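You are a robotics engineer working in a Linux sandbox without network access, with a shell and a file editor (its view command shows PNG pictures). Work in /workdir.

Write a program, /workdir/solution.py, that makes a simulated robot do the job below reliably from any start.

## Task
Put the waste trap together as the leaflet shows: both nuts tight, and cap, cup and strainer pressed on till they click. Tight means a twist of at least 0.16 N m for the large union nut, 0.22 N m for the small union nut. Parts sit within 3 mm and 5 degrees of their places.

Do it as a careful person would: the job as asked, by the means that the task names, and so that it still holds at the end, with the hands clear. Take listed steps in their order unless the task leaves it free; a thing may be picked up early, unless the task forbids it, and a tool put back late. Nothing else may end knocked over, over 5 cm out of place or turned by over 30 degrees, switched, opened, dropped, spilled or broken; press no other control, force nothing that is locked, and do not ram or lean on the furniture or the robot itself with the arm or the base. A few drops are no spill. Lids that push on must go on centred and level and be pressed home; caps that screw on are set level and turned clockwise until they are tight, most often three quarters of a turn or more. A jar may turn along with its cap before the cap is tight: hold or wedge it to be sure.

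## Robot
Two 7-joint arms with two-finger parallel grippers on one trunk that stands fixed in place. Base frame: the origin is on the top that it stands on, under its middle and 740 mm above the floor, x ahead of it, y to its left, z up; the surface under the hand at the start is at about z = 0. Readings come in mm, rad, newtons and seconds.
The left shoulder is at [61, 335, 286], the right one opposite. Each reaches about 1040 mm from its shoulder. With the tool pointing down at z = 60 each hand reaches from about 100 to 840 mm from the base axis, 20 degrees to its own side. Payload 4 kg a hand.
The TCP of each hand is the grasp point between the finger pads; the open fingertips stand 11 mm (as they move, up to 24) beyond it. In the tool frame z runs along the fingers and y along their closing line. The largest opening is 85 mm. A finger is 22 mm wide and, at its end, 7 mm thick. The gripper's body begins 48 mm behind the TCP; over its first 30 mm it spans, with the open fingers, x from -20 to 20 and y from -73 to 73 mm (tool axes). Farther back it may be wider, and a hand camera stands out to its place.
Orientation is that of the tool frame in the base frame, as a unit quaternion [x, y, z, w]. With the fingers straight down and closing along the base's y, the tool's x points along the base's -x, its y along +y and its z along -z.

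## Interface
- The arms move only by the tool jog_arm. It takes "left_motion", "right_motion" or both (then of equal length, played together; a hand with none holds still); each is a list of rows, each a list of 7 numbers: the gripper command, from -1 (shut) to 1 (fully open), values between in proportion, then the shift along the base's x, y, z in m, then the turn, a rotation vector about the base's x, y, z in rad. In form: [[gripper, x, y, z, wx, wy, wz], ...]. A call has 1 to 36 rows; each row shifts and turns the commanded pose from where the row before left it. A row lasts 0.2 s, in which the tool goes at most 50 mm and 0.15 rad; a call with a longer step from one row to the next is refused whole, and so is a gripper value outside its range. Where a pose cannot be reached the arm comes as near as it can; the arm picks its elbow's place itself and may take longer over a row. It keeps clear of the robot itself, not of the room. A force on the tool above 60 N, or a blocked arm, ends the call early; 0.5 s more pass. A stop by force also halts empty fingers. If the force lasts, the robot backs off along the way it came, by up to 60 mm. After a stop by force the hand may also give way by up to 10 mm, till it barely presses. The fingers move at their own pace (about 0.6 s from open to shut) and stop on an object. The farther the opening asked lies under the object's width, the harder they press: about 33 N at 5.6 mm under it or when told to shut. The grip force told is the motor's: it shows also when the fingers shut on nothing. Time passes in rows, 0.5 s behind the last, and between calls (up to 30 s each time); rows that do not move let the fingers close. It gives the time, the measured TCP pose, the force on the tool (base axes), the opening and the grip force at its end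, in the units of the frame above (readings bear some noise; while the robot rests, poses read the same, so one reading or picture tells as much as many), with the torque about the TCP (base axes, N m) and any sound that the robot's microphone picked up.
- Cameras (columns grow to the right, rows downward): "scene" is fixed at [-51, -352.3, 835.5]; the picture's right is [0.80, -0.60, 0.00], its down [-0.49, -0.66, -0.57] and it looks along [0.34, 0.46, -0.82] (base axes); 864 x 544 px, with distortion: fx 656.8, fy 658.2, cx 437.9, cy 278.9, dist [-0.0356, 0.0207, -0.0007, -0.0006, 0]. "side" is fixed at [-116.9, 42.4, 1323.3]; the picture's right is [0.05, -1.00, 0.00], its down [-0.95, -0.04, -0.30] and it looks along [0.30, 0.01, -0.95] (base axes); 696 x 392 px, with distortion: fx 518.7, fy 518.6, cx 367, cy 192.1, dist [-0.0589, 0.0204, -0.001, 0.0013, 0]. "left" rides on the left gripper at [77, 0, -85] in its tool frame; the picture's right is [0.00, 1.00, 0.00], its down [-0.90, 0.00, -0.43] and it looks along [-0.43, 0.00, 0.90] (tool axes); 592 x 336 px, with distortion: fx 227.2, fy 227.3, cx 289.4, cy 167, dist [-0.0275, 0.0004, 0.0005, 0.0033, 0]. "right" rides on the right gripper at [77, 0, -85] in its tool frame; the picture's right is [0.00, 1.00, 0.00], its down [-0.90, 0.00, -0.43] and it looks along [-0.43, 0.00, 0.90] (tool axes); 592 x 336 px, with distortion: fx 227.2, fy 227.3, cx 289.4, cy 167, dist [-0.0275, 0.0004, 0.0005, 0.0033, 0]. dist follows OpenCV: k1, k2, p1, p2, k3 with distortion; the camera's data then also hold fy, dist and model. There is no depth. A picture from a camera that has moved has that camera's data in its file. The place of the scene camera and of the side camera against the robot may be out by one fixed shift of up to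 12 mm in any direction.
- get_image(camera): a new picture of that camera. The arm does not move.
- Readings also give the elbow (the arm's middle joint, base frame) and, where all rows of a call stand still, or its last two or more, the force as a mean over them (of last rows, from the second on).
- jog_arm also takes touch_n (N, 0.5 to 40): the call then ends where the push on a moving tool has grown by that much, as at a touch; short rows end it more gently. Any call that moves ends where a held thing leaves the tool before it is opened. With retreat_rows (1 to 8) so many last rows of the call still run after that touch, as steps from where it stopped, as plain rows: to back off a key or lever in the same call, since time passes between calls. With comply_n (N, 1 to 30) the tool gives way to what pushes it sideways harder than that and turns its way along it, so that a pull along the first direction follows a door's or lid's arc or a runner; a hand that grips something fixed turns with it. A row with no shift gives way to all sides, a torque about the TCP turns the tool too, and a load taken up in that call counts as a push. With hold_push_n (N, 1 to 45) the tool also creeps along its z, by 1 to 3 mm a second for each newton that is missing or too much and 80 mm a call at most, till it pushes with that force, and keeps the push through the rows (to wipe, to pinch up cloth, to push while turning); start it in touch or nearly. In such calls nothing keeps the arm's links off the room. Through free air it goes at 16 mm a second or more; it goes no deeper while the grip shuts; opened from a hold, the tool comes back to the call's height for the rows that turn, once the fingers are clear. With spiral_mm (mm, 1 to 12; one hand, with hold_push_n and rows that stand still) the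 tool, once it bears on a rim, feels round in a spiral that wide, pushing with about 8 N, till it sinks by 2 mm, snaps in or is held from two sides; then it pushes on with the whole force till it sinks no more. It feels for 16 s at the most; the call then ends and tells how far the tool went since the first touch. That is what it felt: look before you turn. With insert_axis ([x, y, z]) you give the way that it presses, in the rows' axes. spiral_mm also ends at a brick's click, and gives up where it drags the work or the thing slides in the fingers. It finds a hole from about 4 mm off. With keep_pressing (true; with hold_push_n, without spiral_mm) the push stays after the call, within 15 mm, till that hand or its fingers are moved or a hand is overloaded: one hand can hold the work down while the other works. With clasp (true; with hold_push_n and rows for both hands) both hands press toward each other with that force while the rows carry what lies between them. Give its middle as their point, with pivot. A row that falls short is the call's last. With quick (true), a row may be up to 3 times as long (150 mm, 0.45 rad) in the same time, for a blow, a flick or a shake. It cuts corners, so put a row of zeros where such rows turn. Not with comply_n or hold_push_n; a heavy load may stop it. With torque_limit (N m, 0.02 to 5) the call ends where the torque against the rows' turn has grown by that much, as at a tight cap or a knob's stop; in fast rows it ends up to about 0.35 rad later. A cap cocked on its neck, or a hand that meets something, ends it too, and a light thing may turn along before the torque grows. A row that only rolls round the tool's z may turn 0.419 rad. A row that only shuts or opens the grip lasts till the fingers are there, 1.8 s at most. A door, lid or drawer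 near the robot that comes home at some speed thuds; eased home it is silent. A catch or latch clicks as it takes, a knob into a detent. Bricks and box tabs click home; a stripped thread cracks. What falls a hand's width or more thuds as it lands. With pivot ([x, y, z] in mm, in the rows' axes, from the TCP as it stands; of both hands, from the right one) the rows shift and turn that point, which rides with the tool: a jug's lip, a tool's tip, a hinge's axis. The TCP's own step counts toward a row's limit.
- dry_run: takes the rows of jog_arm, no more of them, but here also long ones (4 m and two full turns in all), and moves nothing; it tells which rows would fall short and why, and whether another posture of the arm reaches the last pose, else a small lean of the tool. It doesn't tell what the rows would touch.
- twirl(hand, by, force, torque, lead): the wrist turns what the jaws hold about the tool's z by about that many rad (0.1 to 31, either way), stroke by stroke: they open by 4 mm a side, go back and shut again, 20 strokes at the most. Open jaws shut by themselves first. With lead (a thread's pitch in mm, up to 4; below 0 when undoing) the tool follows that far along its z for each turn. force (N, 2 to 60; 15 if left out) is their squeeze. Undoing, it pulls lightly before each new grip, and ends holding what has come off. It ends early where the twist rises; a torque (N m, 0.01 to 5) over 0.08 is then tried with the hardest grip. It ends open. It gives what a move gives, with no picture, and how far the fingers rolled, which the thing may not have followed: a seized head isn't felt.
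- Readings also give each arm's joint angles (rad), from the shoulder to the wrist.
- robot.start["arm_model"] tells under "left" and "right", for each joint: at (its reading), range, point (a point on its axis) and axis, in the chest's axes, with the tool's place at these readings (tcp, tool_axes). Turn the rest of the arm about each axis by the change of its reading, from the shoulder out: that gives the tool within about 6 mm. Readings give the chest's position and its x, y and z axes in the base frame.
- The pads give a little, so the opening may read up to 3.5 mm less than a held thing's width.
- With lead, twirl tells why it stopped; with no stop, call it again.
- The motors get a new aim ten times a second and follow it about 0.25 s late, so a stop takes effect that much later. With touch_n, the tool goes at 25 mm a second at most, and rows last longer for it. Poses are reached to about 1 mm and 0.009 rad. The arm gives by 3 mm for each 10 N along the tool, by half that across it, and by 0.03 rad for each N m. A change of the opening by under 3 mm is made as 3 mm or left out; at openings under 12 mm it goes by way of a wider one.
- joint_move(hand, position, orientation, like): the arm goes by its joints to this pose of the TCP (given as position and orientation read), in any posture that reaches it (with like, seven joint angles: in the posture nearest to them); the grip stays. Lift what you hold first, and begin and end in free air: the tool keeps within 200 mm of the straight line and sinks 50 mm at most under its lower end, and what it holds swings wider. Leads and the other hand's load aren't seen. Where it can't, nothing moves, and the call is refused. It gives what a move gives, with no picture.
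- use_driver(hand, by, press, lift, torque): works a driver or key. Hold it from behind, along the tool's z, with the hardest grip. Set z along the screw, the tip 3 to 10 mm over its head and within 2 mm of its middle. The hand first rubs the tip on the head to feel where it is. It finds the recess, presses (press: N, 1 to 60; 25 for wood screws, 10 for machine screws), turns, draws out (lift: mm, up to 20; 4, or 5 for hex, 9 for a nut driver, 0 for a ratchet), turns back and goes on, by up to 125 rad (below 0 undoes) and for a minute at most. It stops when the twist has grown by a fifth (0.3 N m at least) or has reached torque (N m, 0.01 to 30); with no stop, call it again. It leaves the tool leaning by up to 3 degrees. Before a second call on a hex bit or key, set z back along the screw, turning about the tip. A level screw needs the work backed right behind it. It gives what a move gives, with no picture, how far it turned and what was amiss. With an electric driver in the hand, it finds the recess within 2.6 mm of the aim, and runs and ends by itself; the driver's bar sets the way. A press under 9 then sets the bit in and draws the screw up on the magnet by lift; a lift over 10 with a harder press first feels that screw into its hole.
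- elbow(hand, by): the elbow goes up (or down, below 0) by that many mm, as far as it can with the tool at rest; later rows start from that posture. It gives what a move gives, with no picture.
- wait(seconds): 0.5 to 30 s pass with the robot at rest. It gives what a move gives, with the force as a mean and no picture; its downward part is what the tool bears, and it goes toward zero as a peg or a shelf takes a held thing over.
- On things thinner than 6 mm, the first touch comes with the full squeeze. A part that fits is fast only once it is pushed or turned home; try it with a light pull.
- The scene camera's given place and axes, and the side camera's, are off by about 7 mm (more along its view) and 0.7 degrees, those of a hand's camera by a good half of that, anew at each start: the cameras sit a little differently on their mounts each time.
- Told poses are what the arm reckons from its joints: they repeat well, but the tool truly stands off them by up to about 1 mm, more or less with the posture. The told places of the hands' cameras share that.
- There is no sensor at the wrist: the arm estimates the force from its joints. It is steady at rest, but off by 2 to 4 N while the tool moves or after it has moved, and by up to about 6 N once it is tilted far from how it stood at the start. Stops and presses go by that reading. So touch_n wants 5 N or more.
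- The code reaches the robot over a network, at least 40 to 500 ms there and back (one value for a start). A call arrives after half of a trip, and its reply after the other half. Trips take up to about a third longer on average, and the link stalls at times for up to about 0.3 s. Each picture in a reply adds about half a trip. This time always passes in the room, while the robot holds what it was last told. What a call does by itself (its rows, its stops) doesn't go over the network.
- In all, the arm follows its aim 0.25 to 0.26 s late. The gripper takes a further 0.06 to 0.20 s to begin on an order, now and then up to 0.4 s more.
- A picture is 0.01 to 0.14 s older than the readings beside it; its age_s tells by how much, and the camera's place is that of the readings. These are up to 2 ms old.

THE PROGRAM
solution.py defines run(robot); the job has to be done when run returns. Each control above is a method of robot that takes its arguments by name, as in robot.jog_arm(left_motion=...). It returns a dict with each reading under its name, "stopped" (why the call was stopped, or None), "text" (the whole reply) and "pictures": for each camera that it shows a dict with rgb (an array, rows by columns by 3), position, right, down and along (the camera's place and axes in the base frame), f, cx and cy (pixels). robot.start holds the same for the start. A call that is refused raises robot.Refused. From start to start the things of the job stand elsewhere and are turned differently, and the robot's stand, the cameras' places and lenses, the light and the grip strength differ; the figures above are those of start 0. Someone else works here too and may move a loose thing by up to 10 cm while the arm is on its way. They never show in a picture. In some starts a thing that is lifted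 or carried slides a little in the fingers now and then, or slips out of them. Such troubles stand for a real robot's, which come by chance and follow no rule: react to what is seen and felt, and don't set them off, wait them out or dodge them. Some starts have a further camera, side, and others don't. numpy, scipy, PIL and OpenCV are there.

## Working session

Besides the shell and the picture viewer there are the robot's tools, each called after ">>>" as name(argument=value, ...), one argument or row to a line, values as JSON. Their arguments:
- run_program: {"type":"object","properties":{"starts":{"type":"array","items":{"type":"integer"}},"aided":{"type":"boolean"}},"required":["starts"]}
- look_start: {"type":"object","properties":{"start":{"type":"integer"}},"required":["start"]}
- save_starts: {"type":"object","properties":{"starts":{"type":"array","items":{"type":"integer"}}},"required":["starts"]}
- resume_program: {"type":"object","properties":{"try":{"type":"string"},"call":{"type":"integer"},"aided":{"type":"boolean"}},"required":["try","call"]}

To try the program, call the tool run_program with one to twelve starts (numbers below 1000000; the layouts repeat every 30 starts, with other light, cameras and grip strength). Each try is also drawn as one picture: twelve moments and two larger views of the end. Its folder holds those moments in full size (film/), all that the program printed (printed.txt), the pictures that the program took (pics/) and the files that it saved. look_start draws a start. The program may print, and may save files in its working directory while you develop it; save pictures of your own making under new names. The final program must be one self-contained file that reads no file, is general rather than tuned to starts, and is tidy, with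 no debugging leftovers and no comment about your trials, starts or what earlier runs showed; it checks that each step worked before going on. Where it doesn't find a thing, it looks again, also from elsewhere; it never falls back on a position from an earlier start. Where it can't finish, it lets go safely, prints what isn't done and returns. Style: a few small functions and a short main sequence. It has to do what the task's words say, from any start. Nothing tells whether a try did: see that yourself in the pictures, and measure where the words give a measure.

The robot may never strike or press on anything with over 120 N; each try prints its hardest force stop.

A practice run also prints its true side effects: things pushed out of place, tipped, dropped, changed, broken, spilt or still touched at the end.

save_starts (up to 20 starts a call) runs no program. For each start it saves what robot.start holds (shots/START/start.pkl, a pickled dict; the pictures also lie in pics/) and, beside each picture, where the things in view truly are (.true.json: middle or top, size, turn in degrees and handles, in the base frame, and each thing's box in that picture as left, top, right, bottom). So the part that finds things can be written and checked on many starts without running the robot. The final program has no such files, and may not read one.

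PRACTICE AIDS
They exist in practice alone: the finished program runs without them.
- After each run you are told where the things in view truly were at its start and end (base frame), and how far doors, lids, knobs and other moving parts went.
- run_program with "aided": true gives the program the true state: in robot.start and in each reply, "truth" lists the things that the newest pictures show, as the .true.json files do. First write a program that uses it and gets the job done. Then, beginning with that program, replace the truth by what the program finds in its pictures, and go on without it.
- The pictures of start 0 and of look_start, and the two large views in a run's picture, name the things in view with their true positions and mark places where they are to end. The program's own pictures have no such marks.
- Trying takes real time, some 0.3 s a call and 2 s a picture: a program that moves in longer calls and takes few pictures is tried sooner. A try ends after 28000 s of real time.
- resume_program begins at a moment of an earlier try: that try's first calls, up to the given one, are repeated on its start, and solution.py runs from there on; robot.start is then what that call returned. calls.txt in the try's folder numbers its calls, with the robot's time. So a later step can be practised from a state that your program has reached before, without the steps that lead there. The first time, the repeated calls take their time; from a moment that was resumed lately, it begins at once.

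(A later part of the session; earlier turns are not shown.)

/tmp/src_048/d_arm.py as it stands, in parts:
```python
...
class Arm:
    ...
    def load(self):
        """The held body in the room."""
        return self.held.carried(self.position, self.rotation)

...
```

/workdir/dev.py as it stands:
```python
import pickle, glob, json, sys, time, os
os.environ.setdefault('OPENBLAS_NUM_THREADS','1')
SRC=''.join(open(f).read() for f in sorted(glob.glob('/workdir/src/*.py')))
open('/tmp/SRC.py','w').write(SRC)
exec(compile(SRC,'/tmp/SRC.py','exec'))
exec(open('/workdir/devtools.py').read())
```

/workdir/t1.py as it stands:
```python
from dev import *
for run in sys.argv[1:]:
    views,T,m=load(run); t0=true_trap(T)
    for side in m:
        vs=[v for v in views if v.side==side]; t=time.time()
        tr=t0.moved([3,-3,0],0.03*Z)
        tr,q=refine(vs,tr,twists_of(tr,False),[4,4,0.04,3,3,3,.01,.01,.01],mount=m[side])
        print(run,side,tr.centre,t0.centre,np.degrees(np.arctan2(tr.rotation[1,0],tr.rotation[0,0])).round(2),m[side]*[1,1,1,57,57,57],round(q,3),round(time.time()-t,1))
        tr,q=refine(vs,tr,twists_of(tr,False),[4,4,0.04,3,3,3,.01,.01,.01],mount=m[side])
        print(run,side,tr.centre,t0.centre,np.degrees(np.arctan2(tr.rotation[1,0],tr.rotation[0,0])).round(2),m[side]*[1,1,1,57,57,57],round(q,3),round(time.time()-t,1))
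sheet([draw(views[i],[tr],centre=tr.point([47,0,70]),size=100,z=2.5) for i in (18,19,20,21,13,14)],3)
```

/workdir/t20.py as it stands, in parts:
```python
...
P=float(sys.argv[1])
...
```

>>> run_program(
  starts=[151,152,153,154,155,156,157,158,159,160,161,163],
)

```text
start 151: the program ran to its end; ended at 775 s after 310 calls; force stops 0; side effects: none; picture: runs/048_start151/film.png
truly, at the start (base frame, mm): bottle trap middle [257.0, 34.0, 61.0], turned -84.0 degrees; tail pipe middle [398.0, 129.0, 51.0], turned 76.0 degrees; hose tail middle [428.0, -139.0, 47.0], turned -144.0 degrees; large sealing ring middle [313.0, 218.0, 13.0], turned -87.0 degrees; small sealing ring middle [295.0, -229.0, 10.0], turned 3.0 degrees; sink gasket middle [275.0, 291.0, 19.0], turned -87.0 degrees; large union nut middle [238.0, 215.0, 22.0], turned -87.0 degrees; small union nut middle [210.0, -152.0, 22.0], turned 69.0 degrees; blanking cap middle [331.0, -118.0, 17.0], turned 62.0 degrees; waste cup middle [361.0, 328.0, 32.0], turned 105.0 degrees; sink strainer middle [472.0, -221.0, 23.0], turned 0.0 degrees; waste trap leaflet middle [615.0, 30.0, 133.0], turned -90.0 degrees; green work board middle [326.0, 59.0, 12.0], turned -87.0 degrees
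truly, at the end (base frame, mm): bottle trap middle [256.0, 34.0, 61.0], turned -86.0 degrees; tail pipe middle [252.0, 79.0, 131.0], turned 91.0 degrees; hose tail middle [258.0, -21.0, 127.0], turned -115.0 degrees; large sealing ring middle [252.0, 79.0, 118.0], turned -84.0 degrees; small sealing ring middle [259.0, -21.0, 117.0], turned -57.0 degrees; sink gasket middle [252.0, 79.0, 203.0], turned -86.0 degrees; large union nut middle [252.0, 79.0, 113.0], turned -88.0 degrees; small union nut middle [258.0, -21.0, 112.0], turned 71.0 degrees; blanking cap middle [258.0, -21.0, 160.0], turned 61.0 degrees; waste cup middle [252.0, 79.0, 179.0], turned 49.0 degrees; sink strainer middle [252.0, 79.0, 209.0], turned 69.0 degrees; tea towel middle [549.0, 704.0, 19.0], its own corners [[548.0, 824.0, 1.0], [502.0, 732.0, 1.0], [586.0, 577.0, 1.0], [499.0, 652.0, 21.0]], 20% lying open
The trap is assembled.

start 152: the program ran to its end; ended at 794 s after 316 calls; force stops 0; side effects: none; picture: runs/048_start152/film.png
truly, at the start (base frame, mm): bottle trap middle [330.0, 60.0, 61.0], turned -15.0 degrees; tail pipe middle [461.0, 204.0, 51.0], turned -104.0 degrees; hose tail middle [490.0, 142.0, 39.0], turned 10.0 degrees; large sealing ring middle [477.0, 291.0, 12.0], turned 132.0 degrees; small sealing ring middle [242.0, -151.0, 13.0], turned 129.0 degrees; sink gasket middle [305.0, 265.0, 19.0], turned -90.0 degrees; large union nut middle [353.0, -123.0, 22.0], turned -7.0 degrees; small union nut middle [240.0, -85.0, 22.0], turned -168.0 degrees; blanking cap middle [333.0, -197.0, 17.0], turned -136.0 degrees; waste cup middle [405.0, 265.0, 32.0], turned -90.0 degrees; sink strainer middle [473.0, -242.0, 25.0],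 turned -47.0 degrees; waste trap leaflet middle [615.0, 30.0, 133.0], turned -90.0 degrees; green work board middle [345.0, 30.0, 12.0], turned -90.0 degrees
truly, at the end (base frame, mm): bottle trap middle [328.0, 58.0, 61.0], turned -17.0 degrees; tail pipe middle [285.0, 71.0, 131.0], turned -94.0 degrees; hose tail middle [380.0, 41.0, 127.0], turned 7.0 degrees; large sealing ring middle [285.0, 70.0, 118.0], turned 86.0 degrees; small sealing ring middle [380.0, 41.0, 117.0], turned 168.0 degrees; sink gasket middle [285.0, 70.0, 203.0], turned -104.0 degrees; large union nut middle [285.0, 70.0, 113.0], turned -9.0 degrees; small union nut middle [380.0, 41.0, 112.0], turned -150.0 degrees; blanking cap middle [380.0, 41.0, 160.0], turned -123.0 degrees; waste cup middle [285.0, 70.0, 179.0], turned -137.0 degrees; sink strainer middle [285.0, 70.0, 209.0], turned 20.0 degrees; tea towel middle [549.0, 704.0, 19.0], its own corners [[548.0, 824.0, 1.0], [502.0, 732.0, 1.0], [586.0, 577.0, 1.0], [499.0, 652.0, 21.0]], 20% lying open
The trap is assembled.

start 153: the program ran to its end; ended at 1005 s after 359 calls; force stops 0; side effects: none; picture: runs/048_start153/film.png
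truly, at the start (base frame, mm): bottle trap middle [224.0, 108.0, 59.0], turned -176.0 degrees; tail pipe middle [399.0, 145.0, 51.0], turned -123.0 degrees; hose tail middle [463.0, -56.0, 34.0], turned -178.0 degrees; large sealing ring middle [251.0, -75.0, 13.0], turned -38.0 degrees; small sealing ring middle [350.0, -141.0, 13.0], turned -33.0 degrees; sink gasket middle [255.0, 315.0, 19.0], turned -90.0 degrees; large union nut middle [215.0, 240.0, 22.0], turned -90.0 degrees; small union nut middle [159.0, -120.0, 20.0], turned 106.0 degrees; blanking cap middle [236.0, -136.0, 17.0], turned -124.0 degrees; waste cup middle [404.0, 320.0, 32.0], turned -113.0 degrees; sink strainer middle [393.0, -219.0, 19.0], turned 95.0 degrees; waste trap leaflet middle [565.0, 5.0, 133.0], turned -90.0 degrees; green work board middle [295.0, 80.0, 12.0], turned -90.0 degrees
truly, at the end (base frame, mm): bottle trap middle [224.0, 119.0, 59.0], turned 171.0 degrees; tail pipe middle [267.0, 113.0, 130.0], turned -121.0 degrees; hose tail middle [169.0, 128.0, 124.0], turned -20.0 degrees; large sealing ring middle [267.0, 113.0, 117.0], turned -31.0 degrees; small sealing ring middle [169.0, 128.0, 115.0], turned -49.0 degrees; sink gasket middle [266.0, 113.0, 202.0], turned -92.0 degrees; large union nut middle [268.0, 113.0, 112.0], turned -117.0 degrees; small union nut middle [169.0, 128.0, 110.0], turned 46.0 degrees; blanking cap middle [168.0, 128.0, 157.0], turned -94.0 degrees; waste cup middle [266.0, 113.0, 179.0], turned -157.0 degrees; sink strainer middle [266.0, 113.0, 208.0], turned 154.0 degrees; tea towel middle [499.0, 754.0, 19.0], its own corners [[497.0, 874.0, 1.0], [452.0, 782.0, 1.0], [536.0, 627.0, 1.0], [449.0, 702.0, 21.0]], 20% lying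 open
The trap is assembled.

start 154: the program ran to its end; ended at 818 s after 318 calls; force stops 0; side effects: none; picture: runs/048_start154/film.png
truly, at the start (base frame, mm): bottle trap middle [223.0, -69.0, 61.0], turned -69.0 degrees; tail pipe middle [363.0, 16.0, 51.0], turned 147.0 degrees; hose tail middle [422.0, -11.0, 47.0], turned 108.0 degrees; large sealing ring middle [304.0, 93.0, 13.0], turned -153.0 degrees; small sealing ring middle [337.0, -338.0, 13.0], turned -18.0 degrees; sink gasket middle [255.0, 165.0, 19.0], turned -90.0 degrees; large union nut middle [156.0, 124.0, 20.0], turned 116.0 degrees; small union nut middle [185.0, -227.0, 22.0], turned 28.0 degrees; blanking cap middle [273.0, -294.0, 17.0], turned 158.0 degrees; waste cup middle [389.0, 185.0, 32.0], turned -52.0 degrees; sink strainer middle [405.0, -328.0, 27.0], turned -167.0 degrees; waste trap leaflet middle [561.0, -58.0, 133.0], turned -90.0 degrees; green work board middle [295.0, -70.0, 12.0], turned -90.0 degrees
truly, at the end (base frame, mm): bottle trap middle [223.0, -69.0, 61.0], turned -69.0 degrees; tail pipe middle [207.0, -27.0, 131.0], turned 147.0 degrees; hose tail middle [242.0, -121.0, 127.0], turned 123.0 degrees; large sealing ring middle [207.0, -27.0, 117.0], turned -164.0 degrees; small sealing ring middle [242.0, -121.0, 118.0], turned -35.0 degrees; sink gasket middle [206.0, -27.0, 203.0], turned -86.0 degrees; large union nut middle [207.0, -27.0, 113.0], turned 73.0 degrees; small union nut middle [242.0, -120.0, 112.0], turned 34.0 degrees; blanking cap middle [242.0, -120.0, 160.0], turned 157.0 degrees; waste cup middle [207.0, -27.0, 179.0], turned -98.0 degrees; sink strainer middle [207.0, -27.0, 209.0],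 turned -106.0 degrees; tea towel middle [500.0, 604.0, 19.0], its own corners [[498.0, 724.0, 1.0], [452.0, 632.0, 1.0], [536.0, 477.0, 1.0], [449.0, 552.0, 21.0]], 20% lying open
The trap is assembled.

start 155: the program ran to its end; ended at 904 s after 344 calls; force stops 0; side effects: none; picture: runs/048_start155/film.png
truly, at the start (base frame, mm): bottle trap middle [258.0, 74.0, 61.0], turned -76.0 degrees; tail pipe middle [399.0, -54.0, 51.0], turned -113.0 degrees; hose tail middle [372.0, 154.0, 47.0], turned 143.0 degrees; large sealing ring middle [434.0, 302.0, 10.0], turned -85.0 degrees; small sealing ring middle [284.0, -112.0, 13.0], turned 2.0 degrees; sink gasket middle [255.0, 315.0, 19.0], turned -90.0 degrees; large union nut middle [242.0, 237.0, 22.0], turned 171.0 degrees; small union nut middle [226.0, -127.0, 22.0], turned -21.0 degrees; blanking cap middle [234.0, -216.0, 9.0], turned 1.0 degrees; waste cup middle [361.0, 327.0, 32.0], turned -104.0 degrees; sink strainer middle [362.0, -215.0, 23.0], turned 25.0 degrees; waste trap leaflet middle [565.0, 80.0, 133.0], turned -90.0 degrees; green work board middle [295.0, 80.0, 12.0], turned -90.0 degrees
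truly, at the end (base frame, mm): bottle trap middle [258.0, 74.0, 61.0], turned -76.0 degrees; tail pipe middle [246.0, 117.0, 131.0], turned -83.0 degrees; hose tail middle [270.0, 21.0, 127.0], turned 145.0 degrees; large sealing ring middle [246.0, 117.0, 118.0], turned -150.0 degrees; small sealing ring middle [271.0, 20.0, 117.0], turned 4.0 degrees; sink gasket middle [246.0, 118.0, 203.0], turned -91.0 degrees; large union nut middle [246.0, 118.0, 113.0], turned 172.0 degrees; small union nut middle [270.0, 21.0, 112.0], turned -13.0 degrees; blanking cap middle [270.0, 21.0, 160.0], turned 17.0 degrees; waste cup middle [246.0, 118.0, 179.0], turned -149.0 degrees; sink strainer middle [246.0, 118.0, 209.0], turned 131.0 degrees; tea towel middle [499.0, 754.0, 19.0], its own corners [[497.0, 874.0, 1.0], [452.0, 782.0, 1.0], [536.0, 627.0, 1.0], [449.0, 702.0, 21.0]], 20% lying open
large sealing ring: the fingers did not close on it
The trap is assembled.

start 156: the program ran to its end; ended at 1154 s after 403 calls; force stops 0; side effects: none; picture: runs/048_start156/film.png
truly, at the start (base frame, mm): bottle trap middle [364.0, 100.0, 61.0], turned -178.0 degrees; tail pipe middle [412.0, 210.0, 51.0], turned -89.0 degrees; hose tail middle [459.0, 10.0, 47.0], turned -42.0 degrees; large sealing ring middle [370.0, -55.0, 13.0], turned 29.0 degrees; small sealing ring middle [266.0, -68.0, 13.0], turned 65.0 degrees; sink gasket middle [301.0, 283.0, 19.0], turned -89.0 degrees; large union nut middle [262.0, 207.0, 22.0], turned -89.0 degrees; small union nut middle [207.0, -158.0, 19.0], turned 101.0 degrees; blanking cap middle [314.0, -13.0, 17.0], turned -93.0 degrees; waste cup middle [429.0, 303.0, 32.0], turned -69.0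 degrees; sink strainer middle [400.0, -195.0, 27.0], turned 170.0 degrees; green work board middle [345.0, 49.0, 12.0], turned -89.0 degrees; waste trap leaflet middle [616.0, 31.0, 133.0], turned -89.0 degrees
truly, at the end (base frame, mm): bottle trap middle [364.0, 101.0, 61.0], turned -179.0 degrees; tail pipe middle [408.0, 103.0, 131.0], turned -89.0 degrees; hose tail middle [308.0, 101.0, 127.0], turned -27.0 degrees; large sealing ring middle [408.0, 103.0, 118.0], turned 45.0 degrees; small sealing ring middle [308.0, 101.0, 117.0], turned 85.0 degrees; sink gasket middle [408.0, 103.0, 203.0], turned -99.0 degrees; large union nut middle [409.0, 103.0, 113.0], turned -105.0 degrees; small union nut middle [309.0, 101.0, 112.0], turned 151.0 degrees; blanking cap middle [309.0, 101.0, 160.0], turned -74.0 degrees; waste cup middle [409.0, 103.0, 179.0], turned -160.0 degrees; sink strainer middle [409.0, 103.0, 209.0], turned -160.0 degrees; tea towel middle [549.0, 704.0, 19.0], its own corners [[548.0, 824.0, 1.0], [502.0, 732.0, 1.0], [586.0, 577.0, 1.0], [499.0, 652.0, 21.0]], 20% lying open
waste cup: it slipped out of the fingers
waste cup: it does not lie as it was seen
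The trap is assembled.

start 157: the program ran to its end; ended at 674 s after 261 calls; force stops 0; side effects: none; picture: runs/048_start157/film.png
truly, at the start (base frame, mm): bottle trap middle [346.0, 30.0, 61.0], turned -90.0 degrees; tail pipe middle [448.0, -30.0, 51.0], turned 28.0 degrees; hose tail middle [465.0, 60.0, 47.0], turned 79.0 degrees; large sealing ring middle [483.0, 317.0, 9.0], turned -97.0 degrees; small sealing ring middle [375.0, -124.0, 13.0], turned -18.0 degrees; sink gasket middle [305.0, 265.0, 19.0], turned -90.0 degrees; large union nut middle [211.0, 206.0, 21.0], turned -143.0 degrees; small union nut middle [483.0, -219.0, 20.0], turned 120.0 degrees; blanking cap middle [207.0, -100.0, 14.0], turned 137.0 degrees; waste cup middle [382.0, 294.0, 32.0], turned -15.0 degrees; sink strainer middle [286.0, -168.0, 27.0], turned -96.0 degrees; waste trap leaflet middle [617.0, 30.0, 133.0], turned -90.0 degrees; green work board middle [345.0, 30.0, 12.0], turned -90.0 degrees
truly, at the end (base frame, mm): bottle trap middle [346.0, 30.0, 61.0], turned -90.0 degrees; tail pipe middle [345.0, 75.0, 131.0], turned 43.0 degrees; hose tail middle [345.0, -25.0, 127.0], turned 79.0 degrees; large sealing ring middle [489.0, 311.0, 9.0], turned -85.0 degrees; small sealing ring middle [345.0, -25.0, 118.0], turned -11.0 degrees; sink gasket middle [305.0, 265.0, 19.0], turned -90.0 degrees; large union nut middle [211.0, 206.0, 21.0], turned -143.0 degrees; small union nut middle [483.0, -219.0, 20.0], turned 120.0 degrees; blanking cap middle [207.0, -100.0, 14.0], turned 137.0 degrees; waste cup middle [382.0, 294.0, 32.0], turned -15.0 degrees; sink strainer middle [286.0, -168.0, 27.0], turned -96.0 degrees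; waste trap leaflet middle [617.0, 30.0, 133.0], turned -90.0 degrees; tea towel middle [549.0, 704.0, 19.0], its own corners [[548.0, 824.0, 1.0], [502.0, 732.0, 1.0], [586.0, 577.0, 1.0], [499.0, 652.0, 21.0]], 20% lying open; green work board middle [345.0, 30.0, 12.0], turned -90.0 degrees
large sealing ring: the fingers did not close on it
large sealing ring: it is nowhere to be seen
large sealing ring: it is nowhere to be seen
large sealing ring: the fingers did not close on it
large sealing ring: the left arm was stopped: stopped in row 14 (left hand): the arm was blocked (hand on something outside); the commanded pose is now the measured one
large sealing ring: the left arm was stopped: stopped in row 2 (left hand): the arm was blocked (hand on something outside); the commanded pose is now the measured one
large sealing ring: the left arm was stopped: stopped in row 2 (left hand): the arm was blocked (hand on something outside); the commanded pose is now the measured one
large sealing ring: the left arm was stopped: stopped in row 2 (left hand): the arm was blocked (hand on something outside); the commanded pose is now the measured one
large sealing ring: the left arm was stopped: stopped in row 2 (left hand): the arm was blocked (hand on something outside); the commanded pose is now the measured one
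large sealing ring: the left arm was stopped: stopped in row 2 (left hand): the arm was blocked (hand on something outside); the commanded pose is now the measured one
the hand is not parked: the left arm was stopped: stopped in row 3 (left hand): the arm was blocked (hand on something outside); the commanded pose is now the measured one
Not done: large sealing ring, large union nut, small union nut, blanking cap, waste cup, sink gasket, sink strainer

start 158: the program ran to its end; ended at 958 s after 347 calls; force stops 0; side effects: none; picture: runs/048_start158/film.png
truly, at the start (base frame, mm): bottle trap middle [300.0, 75.0, 61.0], turned 173.0 degrees; tail pipe middle [466.0, 251.0, 51.0], turned 131.0 degrees; hose tail middle [454.0, -22.0, 47.0], turned 46.0 degrees; large sealing ring middle [373.0, 243.0, 13.0], turned -88.0 degrees; small sealing ring middle [339.0, -52.0, 13.0], turned -146.0 degrees; sink gasket middle [303.0, 321.0, 19.0], turned -88.0 degrees; large union nut middle [265.0, 245.0, 22.0], turned -88.0 degrees; small union nut middle [367.0, -114.0, 22.0], turned 102.0 degrees; blanking cap middle [240.0, -127.0, 17.0], turned 37.0 degrees; waste cup middle [394.0, 410.0, 26.0], turned -57.0 degrees; sink strainer middle [412.0, -202.0, 24.0], turned 57.0 degrees; waste trap leaflet middle [611.0, 60.0, 133.0], turned -89.0 degrees; green work board middle [349.0, 88.0, 12.0], turned -88.0 degrees
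truly, at the end (base frame, mm): bottle trap middle [300.0, 75.0, 61.0], turned 172.0 degrees; tail pipe middle [346.0, 70.0, 131.0], turned 128.0 degrees; hose tail middle [246.0, 84.0, 127.0], turned 77.0 degrees; large sealing ring middle [345.0, 70.0, 118.0], turned -117.0 degrees; small sealing ring middle [246.0, 84.0, 117.0], turned 62.0 degrees; sink gasket middle [345.0, 70.0, 203.0], turned -106.0 degrees; large union nut middle [345.0, 70.0, 113.0], turned -102.0 degrees; small union nut middle [246.0, 84.0, 112.0], turned 123.0 degrees; blanking cap middle [246.0, 84.0, 160.0], turned 51.0 degrees; waste cup middle [345.0, 70.0, 179.0], turned -139.0 degrees; sink strainer middle [345.0, 70.0, 209.0], turned 148.0 degrees; tea towel middle [549.0, 754.0, 19.0], its own corners [[547.0, 874.0, 1.0], [502.0, 782.0, 1.0], [586.0, 627.0, 1.0], [499.0, 702.0, 21.0]], 20% lying open
The trap is assembled.

start 159: the program ran to its end; ended at 1132 s after 427 calls; force stops 0; side effects: none; picture: runs/048_start159/film.png
truly, at the start (base frame, mm): bottle trap middle [271.0, 101.0, 61.0], turned 2.0 degrees; tail pipe middle [424.0, 251.0, 51.0], turned 20.0 degrees; hose tail middle [419.0, 112.0, 47.0], turned -177.0 degrees; large sealing ring middle [294.0, 216.0, 13.0], turned 164.0 degrees; small sealing ring middle [265.0, -46.0, 13.0], turned -84.0 degrees; sink gasket middle [255.0, 315.0, 19.0], turned -90.0 degrees; large union nut middle [180.0, 276.0, 22.0], turned -90.0 degrees; small union nut middle [324.0, -68.0, 22.0], turned -83.0 degrees; blanking cap middle [365.0, -165.0, 17.0], turned 13.0 degrees; waste cup middle [365.0, 392.0, 26.0], turned -178.0 degrees; sink strainer middle [295.0, -219.0, 23.0], turned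 -81.0 degrees; waste trap leaflet middle [565.0, 80.0, 133.0], turned -90.0 degrees; green work board middle [295.0, 80.0, 12.0], turned -90.0 degrees
truly, at the end (base frame, mm): bottle trap middle [272.0, 101.0, 61.0], turned 2.0 degrees; tail pipe middle [227.0, 99.0, 131.0], turned 36.0 degrees; hose tail middle [327.0, 103.0, 127.0], turned -178.0 degrees; large sealing ring middle [227.0, 99.0, 118.0], turned 171.0 degrees; small sealing ring middle [327.0, 103.0, 117.0], turned -42.0 degrees; sink gasket middle [227.0, 99.0, 203.0], turned -93.0 degrees; large union nut middle [227.0, 99.0, 113.0], turned -91.0 degrees; small union nut middle [327.0, 103.0, 112.0], turned -75.0 degrees; blanking cap middle [327.0, 103.0, 160.0], turned 42.0 degrees; waste cup middle [227.0, 99.0, 179.0], turned -21.0 degrees; sink strainer middle [227.0, 99.0, 209.0], turned -66.0 degrees; tea towel middle [500.0, 754.0, 19.0], its own corners [[498.0, 874.0, 1.0], [452.0, 782.0, 1.0], [537.0, 627.0, 1.0], [449.0, 702.0, 21.0]], 20% lying open
small sealing ring: the fingers did not close on it
small sealing ring: the fingers find no room round it
small sealing ring: the fingers find no room round it
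The trap is assembled.

start 160: the program ran to its end; ended at 831 s after 312 calls; force stops 0; side effects: none; picture: runs/048_start160/film.png
truly, at the start (base frame, mm): bottle trap middle [331.0, -13.0, 61.0], turned -12.0 degrees; tail pipe middle [513.0, 6.0, 42.0], turned -108.0 degrees; hose tail middle [466.0, -164.0, 47.0], turned -145.0 degrees; large sealing ring middle [263.0, 125.0, 13.0], turned -168.0 degrees; small sealing ring middle [221.0, -142.0, 13.0], turned 147.0 degrees; sink gasket middle [305.0, 265.0, 19.0], turned -90.0 degrees; large union nut middle [342.0, 157.0, 22.0], turned 106.0 degrees; small union nut middle [332.0, -263.0, 18.0], turned -173.0 degrees; blanking cap middle [325.0, -183.0, 17.0], turned -99.0 degrees; waste cup middle [457.0, 275.0, 32.0], turned -35.0 degrees; sink strainer middle [485.0, -252.0, 23.0], turned -174.0 degrees; green work board middle [345.0, 30.0, 12.0], turned -90.0 degrees; waste trap leaflet middle [615.0, 30.0, 133.0], turned -90.0 degrees
truly, at the end (base frame, mm): bottle trap middle [332.0, -13.0, 61.0], turned -12.0 degrees; tail pipe middle [287.0, -4.0, 131.0], turned -160.0 degrees; hose tail middle [385.0, -26.0, 127.0], turned -127.0 degrees; large sealing ring middle [287.0, -5.0, 118.0], turned 178.0 degrees; small sealing ring middle [386.0, -26.0, 117.0], turned -173.0 degrees; sink gasket middle [288.0, -4.0, 203.0], turned -103.0 degrees; large union nut middle [288.0, -4.0, 113.0], turned 91.0 degrees; small union nut middle [385.0, -26.0, 112.0], turned -91.0 degrees; blanking cap middle [385.0, -26.0, 160.0], turned -85.0 degrees; waste cup middle [288.0, -4.0, 179.0], turned -79.0 degrees; sink strainer middle [288.0, -4.0, 209.0], turned -115.0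 degrees; tea towel middle [549.0, 704.0, 19.0], its own corners [[548.0, 824.0, 1.0], [502.0, 732.0, 1.0], [586.0, 577.0, 1.0], [499.0, 652.0, 21.0]], 20% lying open
The trap is assembled.

start 161: the program ran to its end; ended at 342 s after 112 calls; force stops 0; side effects: none; picture: runs/048_start161/film.png
truly, at the start (base frame, mm): bottle trap middle [369.0, 38.0, 61.0], turned -78.0 degrees; tail pipe middle [507.0, 239.0, 40.0], turned -115.0 degrees; hose tail middle [507.0, -145.0, 31.0], turned -132.0 degrees; large sealing ring middle [340.0, 190.0, 13.0], turned -90.0 degrees; small sealing ring middle [245.0, -100.0, 13.0], turned 4.0 degrees; sink gasket middle [305.0, 265.0, 19.0], turned -90.0 degrees; large union nut middle [265.0, 190.0, 22.0], turned -90.0 degrees; small union nut middle [202.0, -166.0, 18.0], turned 79.0 degrees; blanking cap middle [335.0, -173.0, 17.0], turned 140.0 degrees; waste cup middle [389.0, 279.0, 32.0], turned 77.0 degrees; sink strainer middle [316.0, -264.0, 23.0], turned 102.0 degrees; green work board middle [345.0, 30.0, 12.0], turned -90.0 degrees; waste trap leaflet middle [615.0, 30.0, 133.0], turned -90.0 degrees
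truly, at the end (base frame, mm): bottle trap middle [369.0, 38.0, 61.0], turned -78.0 degrees; tail pipe middle [507.0, 239.0, 40.0], turned -115.0 degrees; hose tail middle [453.0, -330.0, 11.0], turned -74.0 degrees; large sealing ring middle [340.0, 190.0, 13.0], turned -90.0 degrees; small sealing ring middle [245.0, -100.0, 13.0], turned 4.0 degrees; sink gasket middle [305.0, 265.0, 19.0], turned -90.0 degrees; large union nut middle [265.0, 190.0, 22.0], turned -90.0 degrees; small union nut middle [202.0, -166.0, 18.0], turned 79.0 degrees; blanking cap middle [335.0, -173.0, 17.0], turned 140.0 degrees; waste cup middle [389.0, 279.0, 32.0], turned 77.0 degrees; sink strainer middle [316.0, -264.0, 23.0], turned 102.0 degrees; tea towel middle [549.0, 704.0, 19.0], its own corners [[548.0, 824.0, 1.0], [502.0, 732.0, 1.0], [586.0, 577.0, 1.0], [499.0, 652.0, 21.0]], 20% lying open
hose tail: it does not lie as it was seen
hose tail: there is no free spot to set it down
hose tail: there is no free spot to set it down
hose tail: there is no free spot to set it down
hose tail: there is no free spot to set it down
hose tail: there is no free spot to set it down
hose tail: there is no free spot to set it down
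hose tail: there is no free spot to set it down
hose tail: there is no free spot to set it down
Not done: hose tail, tail pipe, small sealing ring, large sealing ring, large union nut, small union nut, blanking cap, waste cup, sink gasket, sink strainer

start 163: the program ran to its end; ended at 903 s after 347 calls; force stops 0; side effects: none; picture: runs/048_start163/film.png
truly, at the start (base frame, mm): bottle trap middle [286.0, 114.0, 61.0], turned -15.0 degrees; tail pipe middle [505.0, 170.0, 39.0], turned 72.0 degrees; hose tail middle [389.0, -60.0, 47.0], turned 127.0 degrees; large sealing ring middle [373.0, 334.0, 13.0], turned 54.0 degrees; small sealing ring middle [290.0, -131.0, 13.0], turned -32.0 degrees; sink gasket middle [300.0, 319.0, 19.0], turned -90.0 degrees; large union nut middle [261.0, 244.0, 22.0], turned -90.0 degrees; small union nut middle [308.0, -219.0, 14.0], turned -67.0 degrees; blanking cap middle [244.0, -57.0, 17.0], turned -60.0 degrees; waste cup middle [496.0, 366.0, 26.0], turned -90.0 degrees; sink strainer middle [432.0, -158.0, 27.0], turned -123.0 degrees; waste trap leaflet middle [615.0, 80.0, 133.0], turned -90.0 degrees; green work board middle [342.0, 84.0, 12.0], turned -90.0 degrees
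truly, at the end (base frame, mm): bottle trap middle [286.0, 114.0, 61.0], turned -15.0 degrees; tail pipe middle [243.0, 125.0, 131.0], turned 45.0 degrees; hose tail middle [339.0, 99.0, 127.0], turned 142.0 degrees; large sealing ring middle [243.0, 125.0, 117.0], turned 23.0 degrees; small sealing ring middle [339.0, 99.0, 118.0], turned 8.0 degrees; sink gasket middle [242.0, 125.0, 203.0], turned -109.0 degrees; large union nut middle [242.0, 125.0, 113.0], turned -88.0 degrees; small union nut middle [339.0, 99.0, 112.0], turned -47.0 degrees; blanking cap middle [339.0, 99.0, 160.0], turned -16.0 degrees; waste cup middle [242.0, 125.0, 179.0], turned 93.0 degrees; sink strainer middle [242.0, 125.0, 208.0], turned -78.0 degrees; tea towel middle [549.0, 754.0, 19.0], its own corners [[547.0, 874.0, 1.0], [502.0, 782.0, 1.0], [586.0, 627.0, 1.0], [499.0, 702.0, 21.0]], 20% lying open
waste cup: the left arm was stopped: stopped in row 16 (left hand): the arm was blocked (hand on something outside); the commanded pose is now the measured one
The trap is assembled.
```

```bash
cd /workdir; ls runs/048_start157 runs/048_start157/pics | head -20; head -5 runs/048_start157/calls.txt | cut -c1-300; grep -n "blocked" runs/048_start157/calls.txt runs/048_start163/calls.txt | cut -c1-250 | head
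```

```text
runs/048_start157:
calls.txt
film
film.png
pics
printed.txt
solution.py

runs/048_start157/pics:
000_left.json
000_left.png
000_right.json
000_right.png
000_scene.json
000_scene.png
000_side.json
000_side.png
005_left.json
005_left.png
008_left.json
1 3.3 s joint_move
2 7.4 s joint_move
3 12.3 s jog_arm
4 12.5 s get_image
5 15.3 s jog_arm
```

View /workdir/runs/048_start157/film.png

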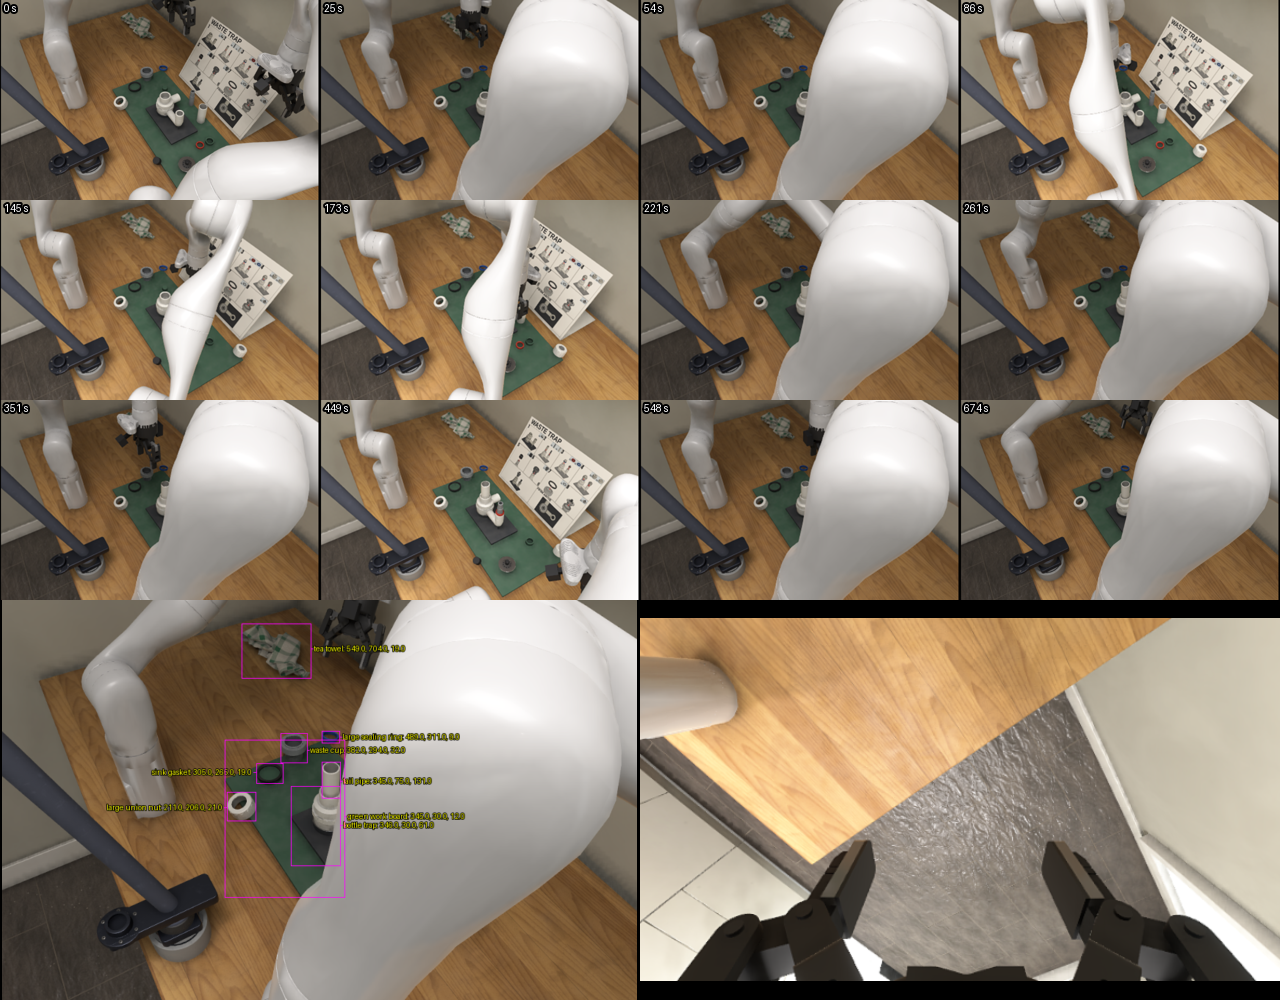

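```bash
cd /workdir && python - <<'EOF'
import json,glob,numpy as np
for run,a,b in ('048_start157',200,262),('048_start163',250,300):
    print(run)
    for f in sorted(glob.glob(f'runs/{run}/pics/*.json')):
        n=int(f.split('/')[-1][:3]); d=json.load(open(f))
        if a<=n<=b: print(n,f[-10:],np.round(d['position']),np.round(d['along'],2))
EOF
tail -42 runs/048_start157/calls.txt | tr '\n' ';'; ls shots | tr '\n' ' '; cat shots/0/pics/*scene.true.json | head -c 600
```

```text
048_start157
201 right.json [235.  75. 264.] [ 0.43 -0.01 -0.9 ]
203 right.json [ 204. -130.  334.] [ 0.43 -0.   -0.9 ]
206 right.json [ 238. -365.  334.] [ 0.35 -0.24 -0.9 ]
208 right.json [326. -51. 334.] [-0.01 -0.43 -0.9 ]
210 right.json [ 474. -174.  333.] [-0.43 -0.06 -0.9 ]
212 right.json [ 454. -381.  334.] [-0.41  0.15 -0.9 ]
214 right.json [ 324. -450.  334.] [-0.    0.43 -0.9 ]
217 _left.json [204. 129. 332.] [ 0.43  0.   -0.9 ]
220 _left.json [238. 366. 331.] [ 0.36  0.24 -0.9 ]
222 _left.json [327.  49. 332.] [-0.01  0.43 -0.9 ]
224 _left.json [474. 173. 332.] [-0.43  0.06 -0.9 ]
226 _left.json [454. 381. 332.] [-0.4  -0.15 -0.9 ]
228 _left.json [325. 450. 332.] [-0.01 -0.43 -0.9 ]
233 _left.json [414. 112. 262.] [-0.37 -0.22 -0.9 ]
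235 _left.json [310.   7. 263.] [ 0.21  0.37 -0.91]
237 _left.json [403. -23. 261.] [-0.22  0.37 -0.9 ]
239 _left.json [210.  28. 337.] [ 0.43 -0.   -0.9 ]
241 _left.json [243. 264. 337.] [ 0.36  0.24 -0.9 ]
243 _left.json [332. -52. 337.] [-0.01  0.43 -0.9 ]
246 _left.json [479.  71. 337.] [-0.43  0.06 -0.9 ]
248 _left.json [459. 280. 336.] [-0.4  -0.15 -0.9 ]
250 _left.json [330. 348. 337.] [-0.01 -0.43 -0.9 ]
254 right.json [209. -29. 338.] [ 0.43 -0.   -0.9 ]
256 right.json [ 242. -264.  338.] [ 0.36 -0.24 -0.9 ]
258 right.json [331.  51. 338.] [-0.02 -0.43 -0.9 ]
260 right.json [479. -72. 338.] [-0.43 -0.06 -0.9 ]
048_start163
250 _left.json [403.  58. 309.] [-0.37  0.22 -0.9 ]
262 _left.json [336.  79. 304.] [-0.    0.43 -0.9 ]
264 _left.json [281.  -1. 303.] [ 0.21  0.38 -0.9 ]
267 _left.json [393. 194. 305.] [-0.22 -0.37 -0.9 ]
269 _left.json [502. 378. 181.] [-0.21 -0.37 -0.9 ]
271 _left.json [590. 420. 182.] [-0.37 -0.22 -0.9 ]
273 _left.json [438. 268. 182.] [ 0.21  0.37 -0.91]
275 _left.json [551. 265. 181.] [-0.21  0.38 -0.9 ]
280 _left.json [570. 364. 274.] [-0.43  0.   -0.9 ]
283 _left.json [438. 267. 274.] [ 0.22  0.38 -0.9 ]
285 _left.json [438. 460. 276.] [ 0.22 -0.37 -0.9 ]
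287 _left.json [604. 555. 189.] [-0.4  -0.7  -0.59]
289 _left.json [494. 144. 190.] [-0.    0.81 -0.59]
291 _left.json [304. 475. 191.] [ 0.7  -0.41 -0.59]
294 _left.json [508. 372. 180.] [-0.37 -0.22 -0.9 ]
296 _left.json [494. 251. 180.] [ 0.    0.44 -0.9 ]
298 _left.json [549. 460. 181.] [-0.21 -0.37 -0.9 ]
300 _left.json [438. 461. 180.] [ 0.22 -0.37 -0.9 ]
220 569.4 s get_image;221 572.7 s jog_arm;222 572.9 s get_image;223 576.3 s jog_arm;224 576.6 s get_image;225 578.8 s jog_arm;226 579.0 s get_image;227 582.0 s jog_arm;228 582.2 s get_image;229 617.4 s jog_arm;230 619.6 s joint_move;231 623.3 s jog_arm;232 623.5 s get_image;233 627.2 s jog_arm;234 627.3 s get_image;235 630.6 s jog_arm;236 630.8 s get_image;237 632.0 s jog_arm;238 635.1 s jog_arm;239 636.4 s jog_arm;240 637.5 s jog_arm;241 638.5 s jog_arm;242 641.1 s jog_arm;243 641.2 s get_image;244 645.5 s jog_arm;245 645.7 s get_image;246 652.4 s jog_arm;247 652.5 s get_image;248 659.4 s jog_arm;249 659.6 s get_image;250 663.5 s jog_arm;251 664.4 s jog_arm;252 665.3 s jog_arm;253 666.2 s jog_arm;254 667.2 s jog_arm;255 668.1 s jog_arm;256 669.1 s jog_arm;257 670.0 s jog_arm;258 671.0 s jog_arm;259 671.9 s jog_arm;260 672.9 s jog_arm;261 674.1 s jog_arm;0 1 10 11 12 13 14 15 16 17 18 19 2 20 21 22 23 24 25 26 27 28 29 3 4 5 6 7 8 9 {"time_s": 0.0, "things": [{"name": "bottle trap", "centre": [276.0, 46.0, 61.0], "size": [200.0, 122.0, 105.0], "yaw": 95.0, "tilt": 0, "foot_top_z": [8.0, 113.0], "box": [381, 233, 530, 372]}, {"name": "tail pipe", "centre": [408.0, 142.0, 51.0], "size": [32.0, 32.0, 85.0], "yaw": 115.0, "tilt": 0, "foot_top_z": [8.0, 93.0], "box": [472, 183, 495, 232]}, {"name": "hose tail", "centre": [438.0, 7.0, 39.0], "size": [21.0, 21.0, 78.0], "yaw": -130.0, "tilt": 0, "foot_top_z": [0.0, 78.0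], "box": [544, 238, 564, 278]}, {"name": "large sealing ring", "centre": [290.0, 240.0, 13.0], "size": [41.0, 
```

View /workdir/runs/048_start157/pics/000_side.png

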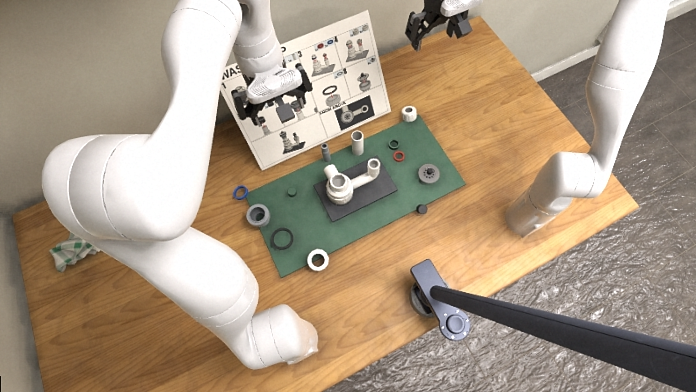

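```bash
cd /workdir && python - <<'EOF'
import json,glob,numpy as np,cv2
def back(js,px,z=0):
    d=json.load(open(js)); K=np.array([[d['f'],0,d['cx']],[0,d.get('fy',d['f']),d['cy']],[0,0,1]])
    u=cv2.undistortPoints(np.float32([px]),K,np.array(d['dist']))[:,0]
    r=u@np.array([d['right'],d['down']])+d['along']; p=np.array(d['position'])
    return (p+r*((z-p[2])/r[:,2:])).round()
print(back('runs/048_start157/pics/000_side.json',[(12,213),(483,17),(639,205),(228,123)]))
for f in sorted(glob.glob(f'runs/048_start157/pics/*.json'))[-9:]:
    d=json.load(open(f)); print(f[-14:],np.round(d['position']),np.round(d['along'],2))
EOF
cat t1.py | head -0; python - <<'EOF'
import cv2,numpy as np,json,glob
# top-down mosaics of the back strip for several layouts
rows=[]
for s in (0,3,4,7,9,13,15,24,26,28):
    for cam in ('side','scene'):
        fs=glob.glob(f'/workdir/shots/{s}/pics/*{cam}.png')
        if fs: break
    im=cv2.imread(fs[0]); d=json.load(open(fs[0][:-3]+'json')); K=np.array([[d['f'],0,d['cx']],[0,d.get('fy',d['f']),d['cy']],[0,0,1]])
    T=json.load(open(fs[0][:-3]+'true.json')); lf=[t['centre'] for t in T['things'] if 'leaflet' in t['name']]
    xs=np.arange(900,500,-4.); ys=np.arange(1000,-600,-4.); P=np.stack(np.meshgrid(xs,ys,indexing='ij'),-1); P=np.dstack([P,0*P[...,0]]).reshape(-1,3)
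    C=(P-d['position'])@np.array([d['right'],d['down'],d['along']]).T
    uv=cv2.projectPoints(C,np.zeros(3),np.zeros(3),K,np.array(d['dist']))[0].reshape(len(xs),len(ys),2).astype(np.float32)
    o=cv2.remap(im,uv[...,0],uv[...,1],1)
    for x in (700,800): o[int((900-x)/4),::4]=(0,0,255)
    cv2.putText(o,f'{s} {lf}',(3,95),0,.4,(255,0,0),1); rows.append(o)
cv2.imwrite('/workdir/v/a.png',np.vstack([np.hstack(rows[i:i+2]) for i in range(0,10,2)]))
EOF
```

```text
[[ 735.  925.   -0.]
 [ 710. -661.    0.]
 [ -76. -654.    0.]
 [ 718.  271.    0.]]
263_right.json [ 458. -280.  338.] [-0.4   0.15 -0.9 ]
265_right.json [ 330. -348.  339.] [-0.01  0.43 -0.9 ]
/270_left.json [488. 298. 162.] [-0.    0.43 -0.9 ]
/272_left.json [600. 315. 163.] [-0.43  0.   -0.9 ]
/274_left.json [579. 370. 155.] [-0.55 -0.22 -0.81]
/281_left.json [564. 316. 274.] [-0.43 -0.   -0.9 ]
/283_left.json [448. 382. 274.] [ 0.21 -0.37 -0.9 ]
/286_left.json [487. 203. 275.] [ 0.    0.43 -0.9 ]
/288_left.json [376. 506. 189.] [ 0.4  -0.71 -0.58]
```

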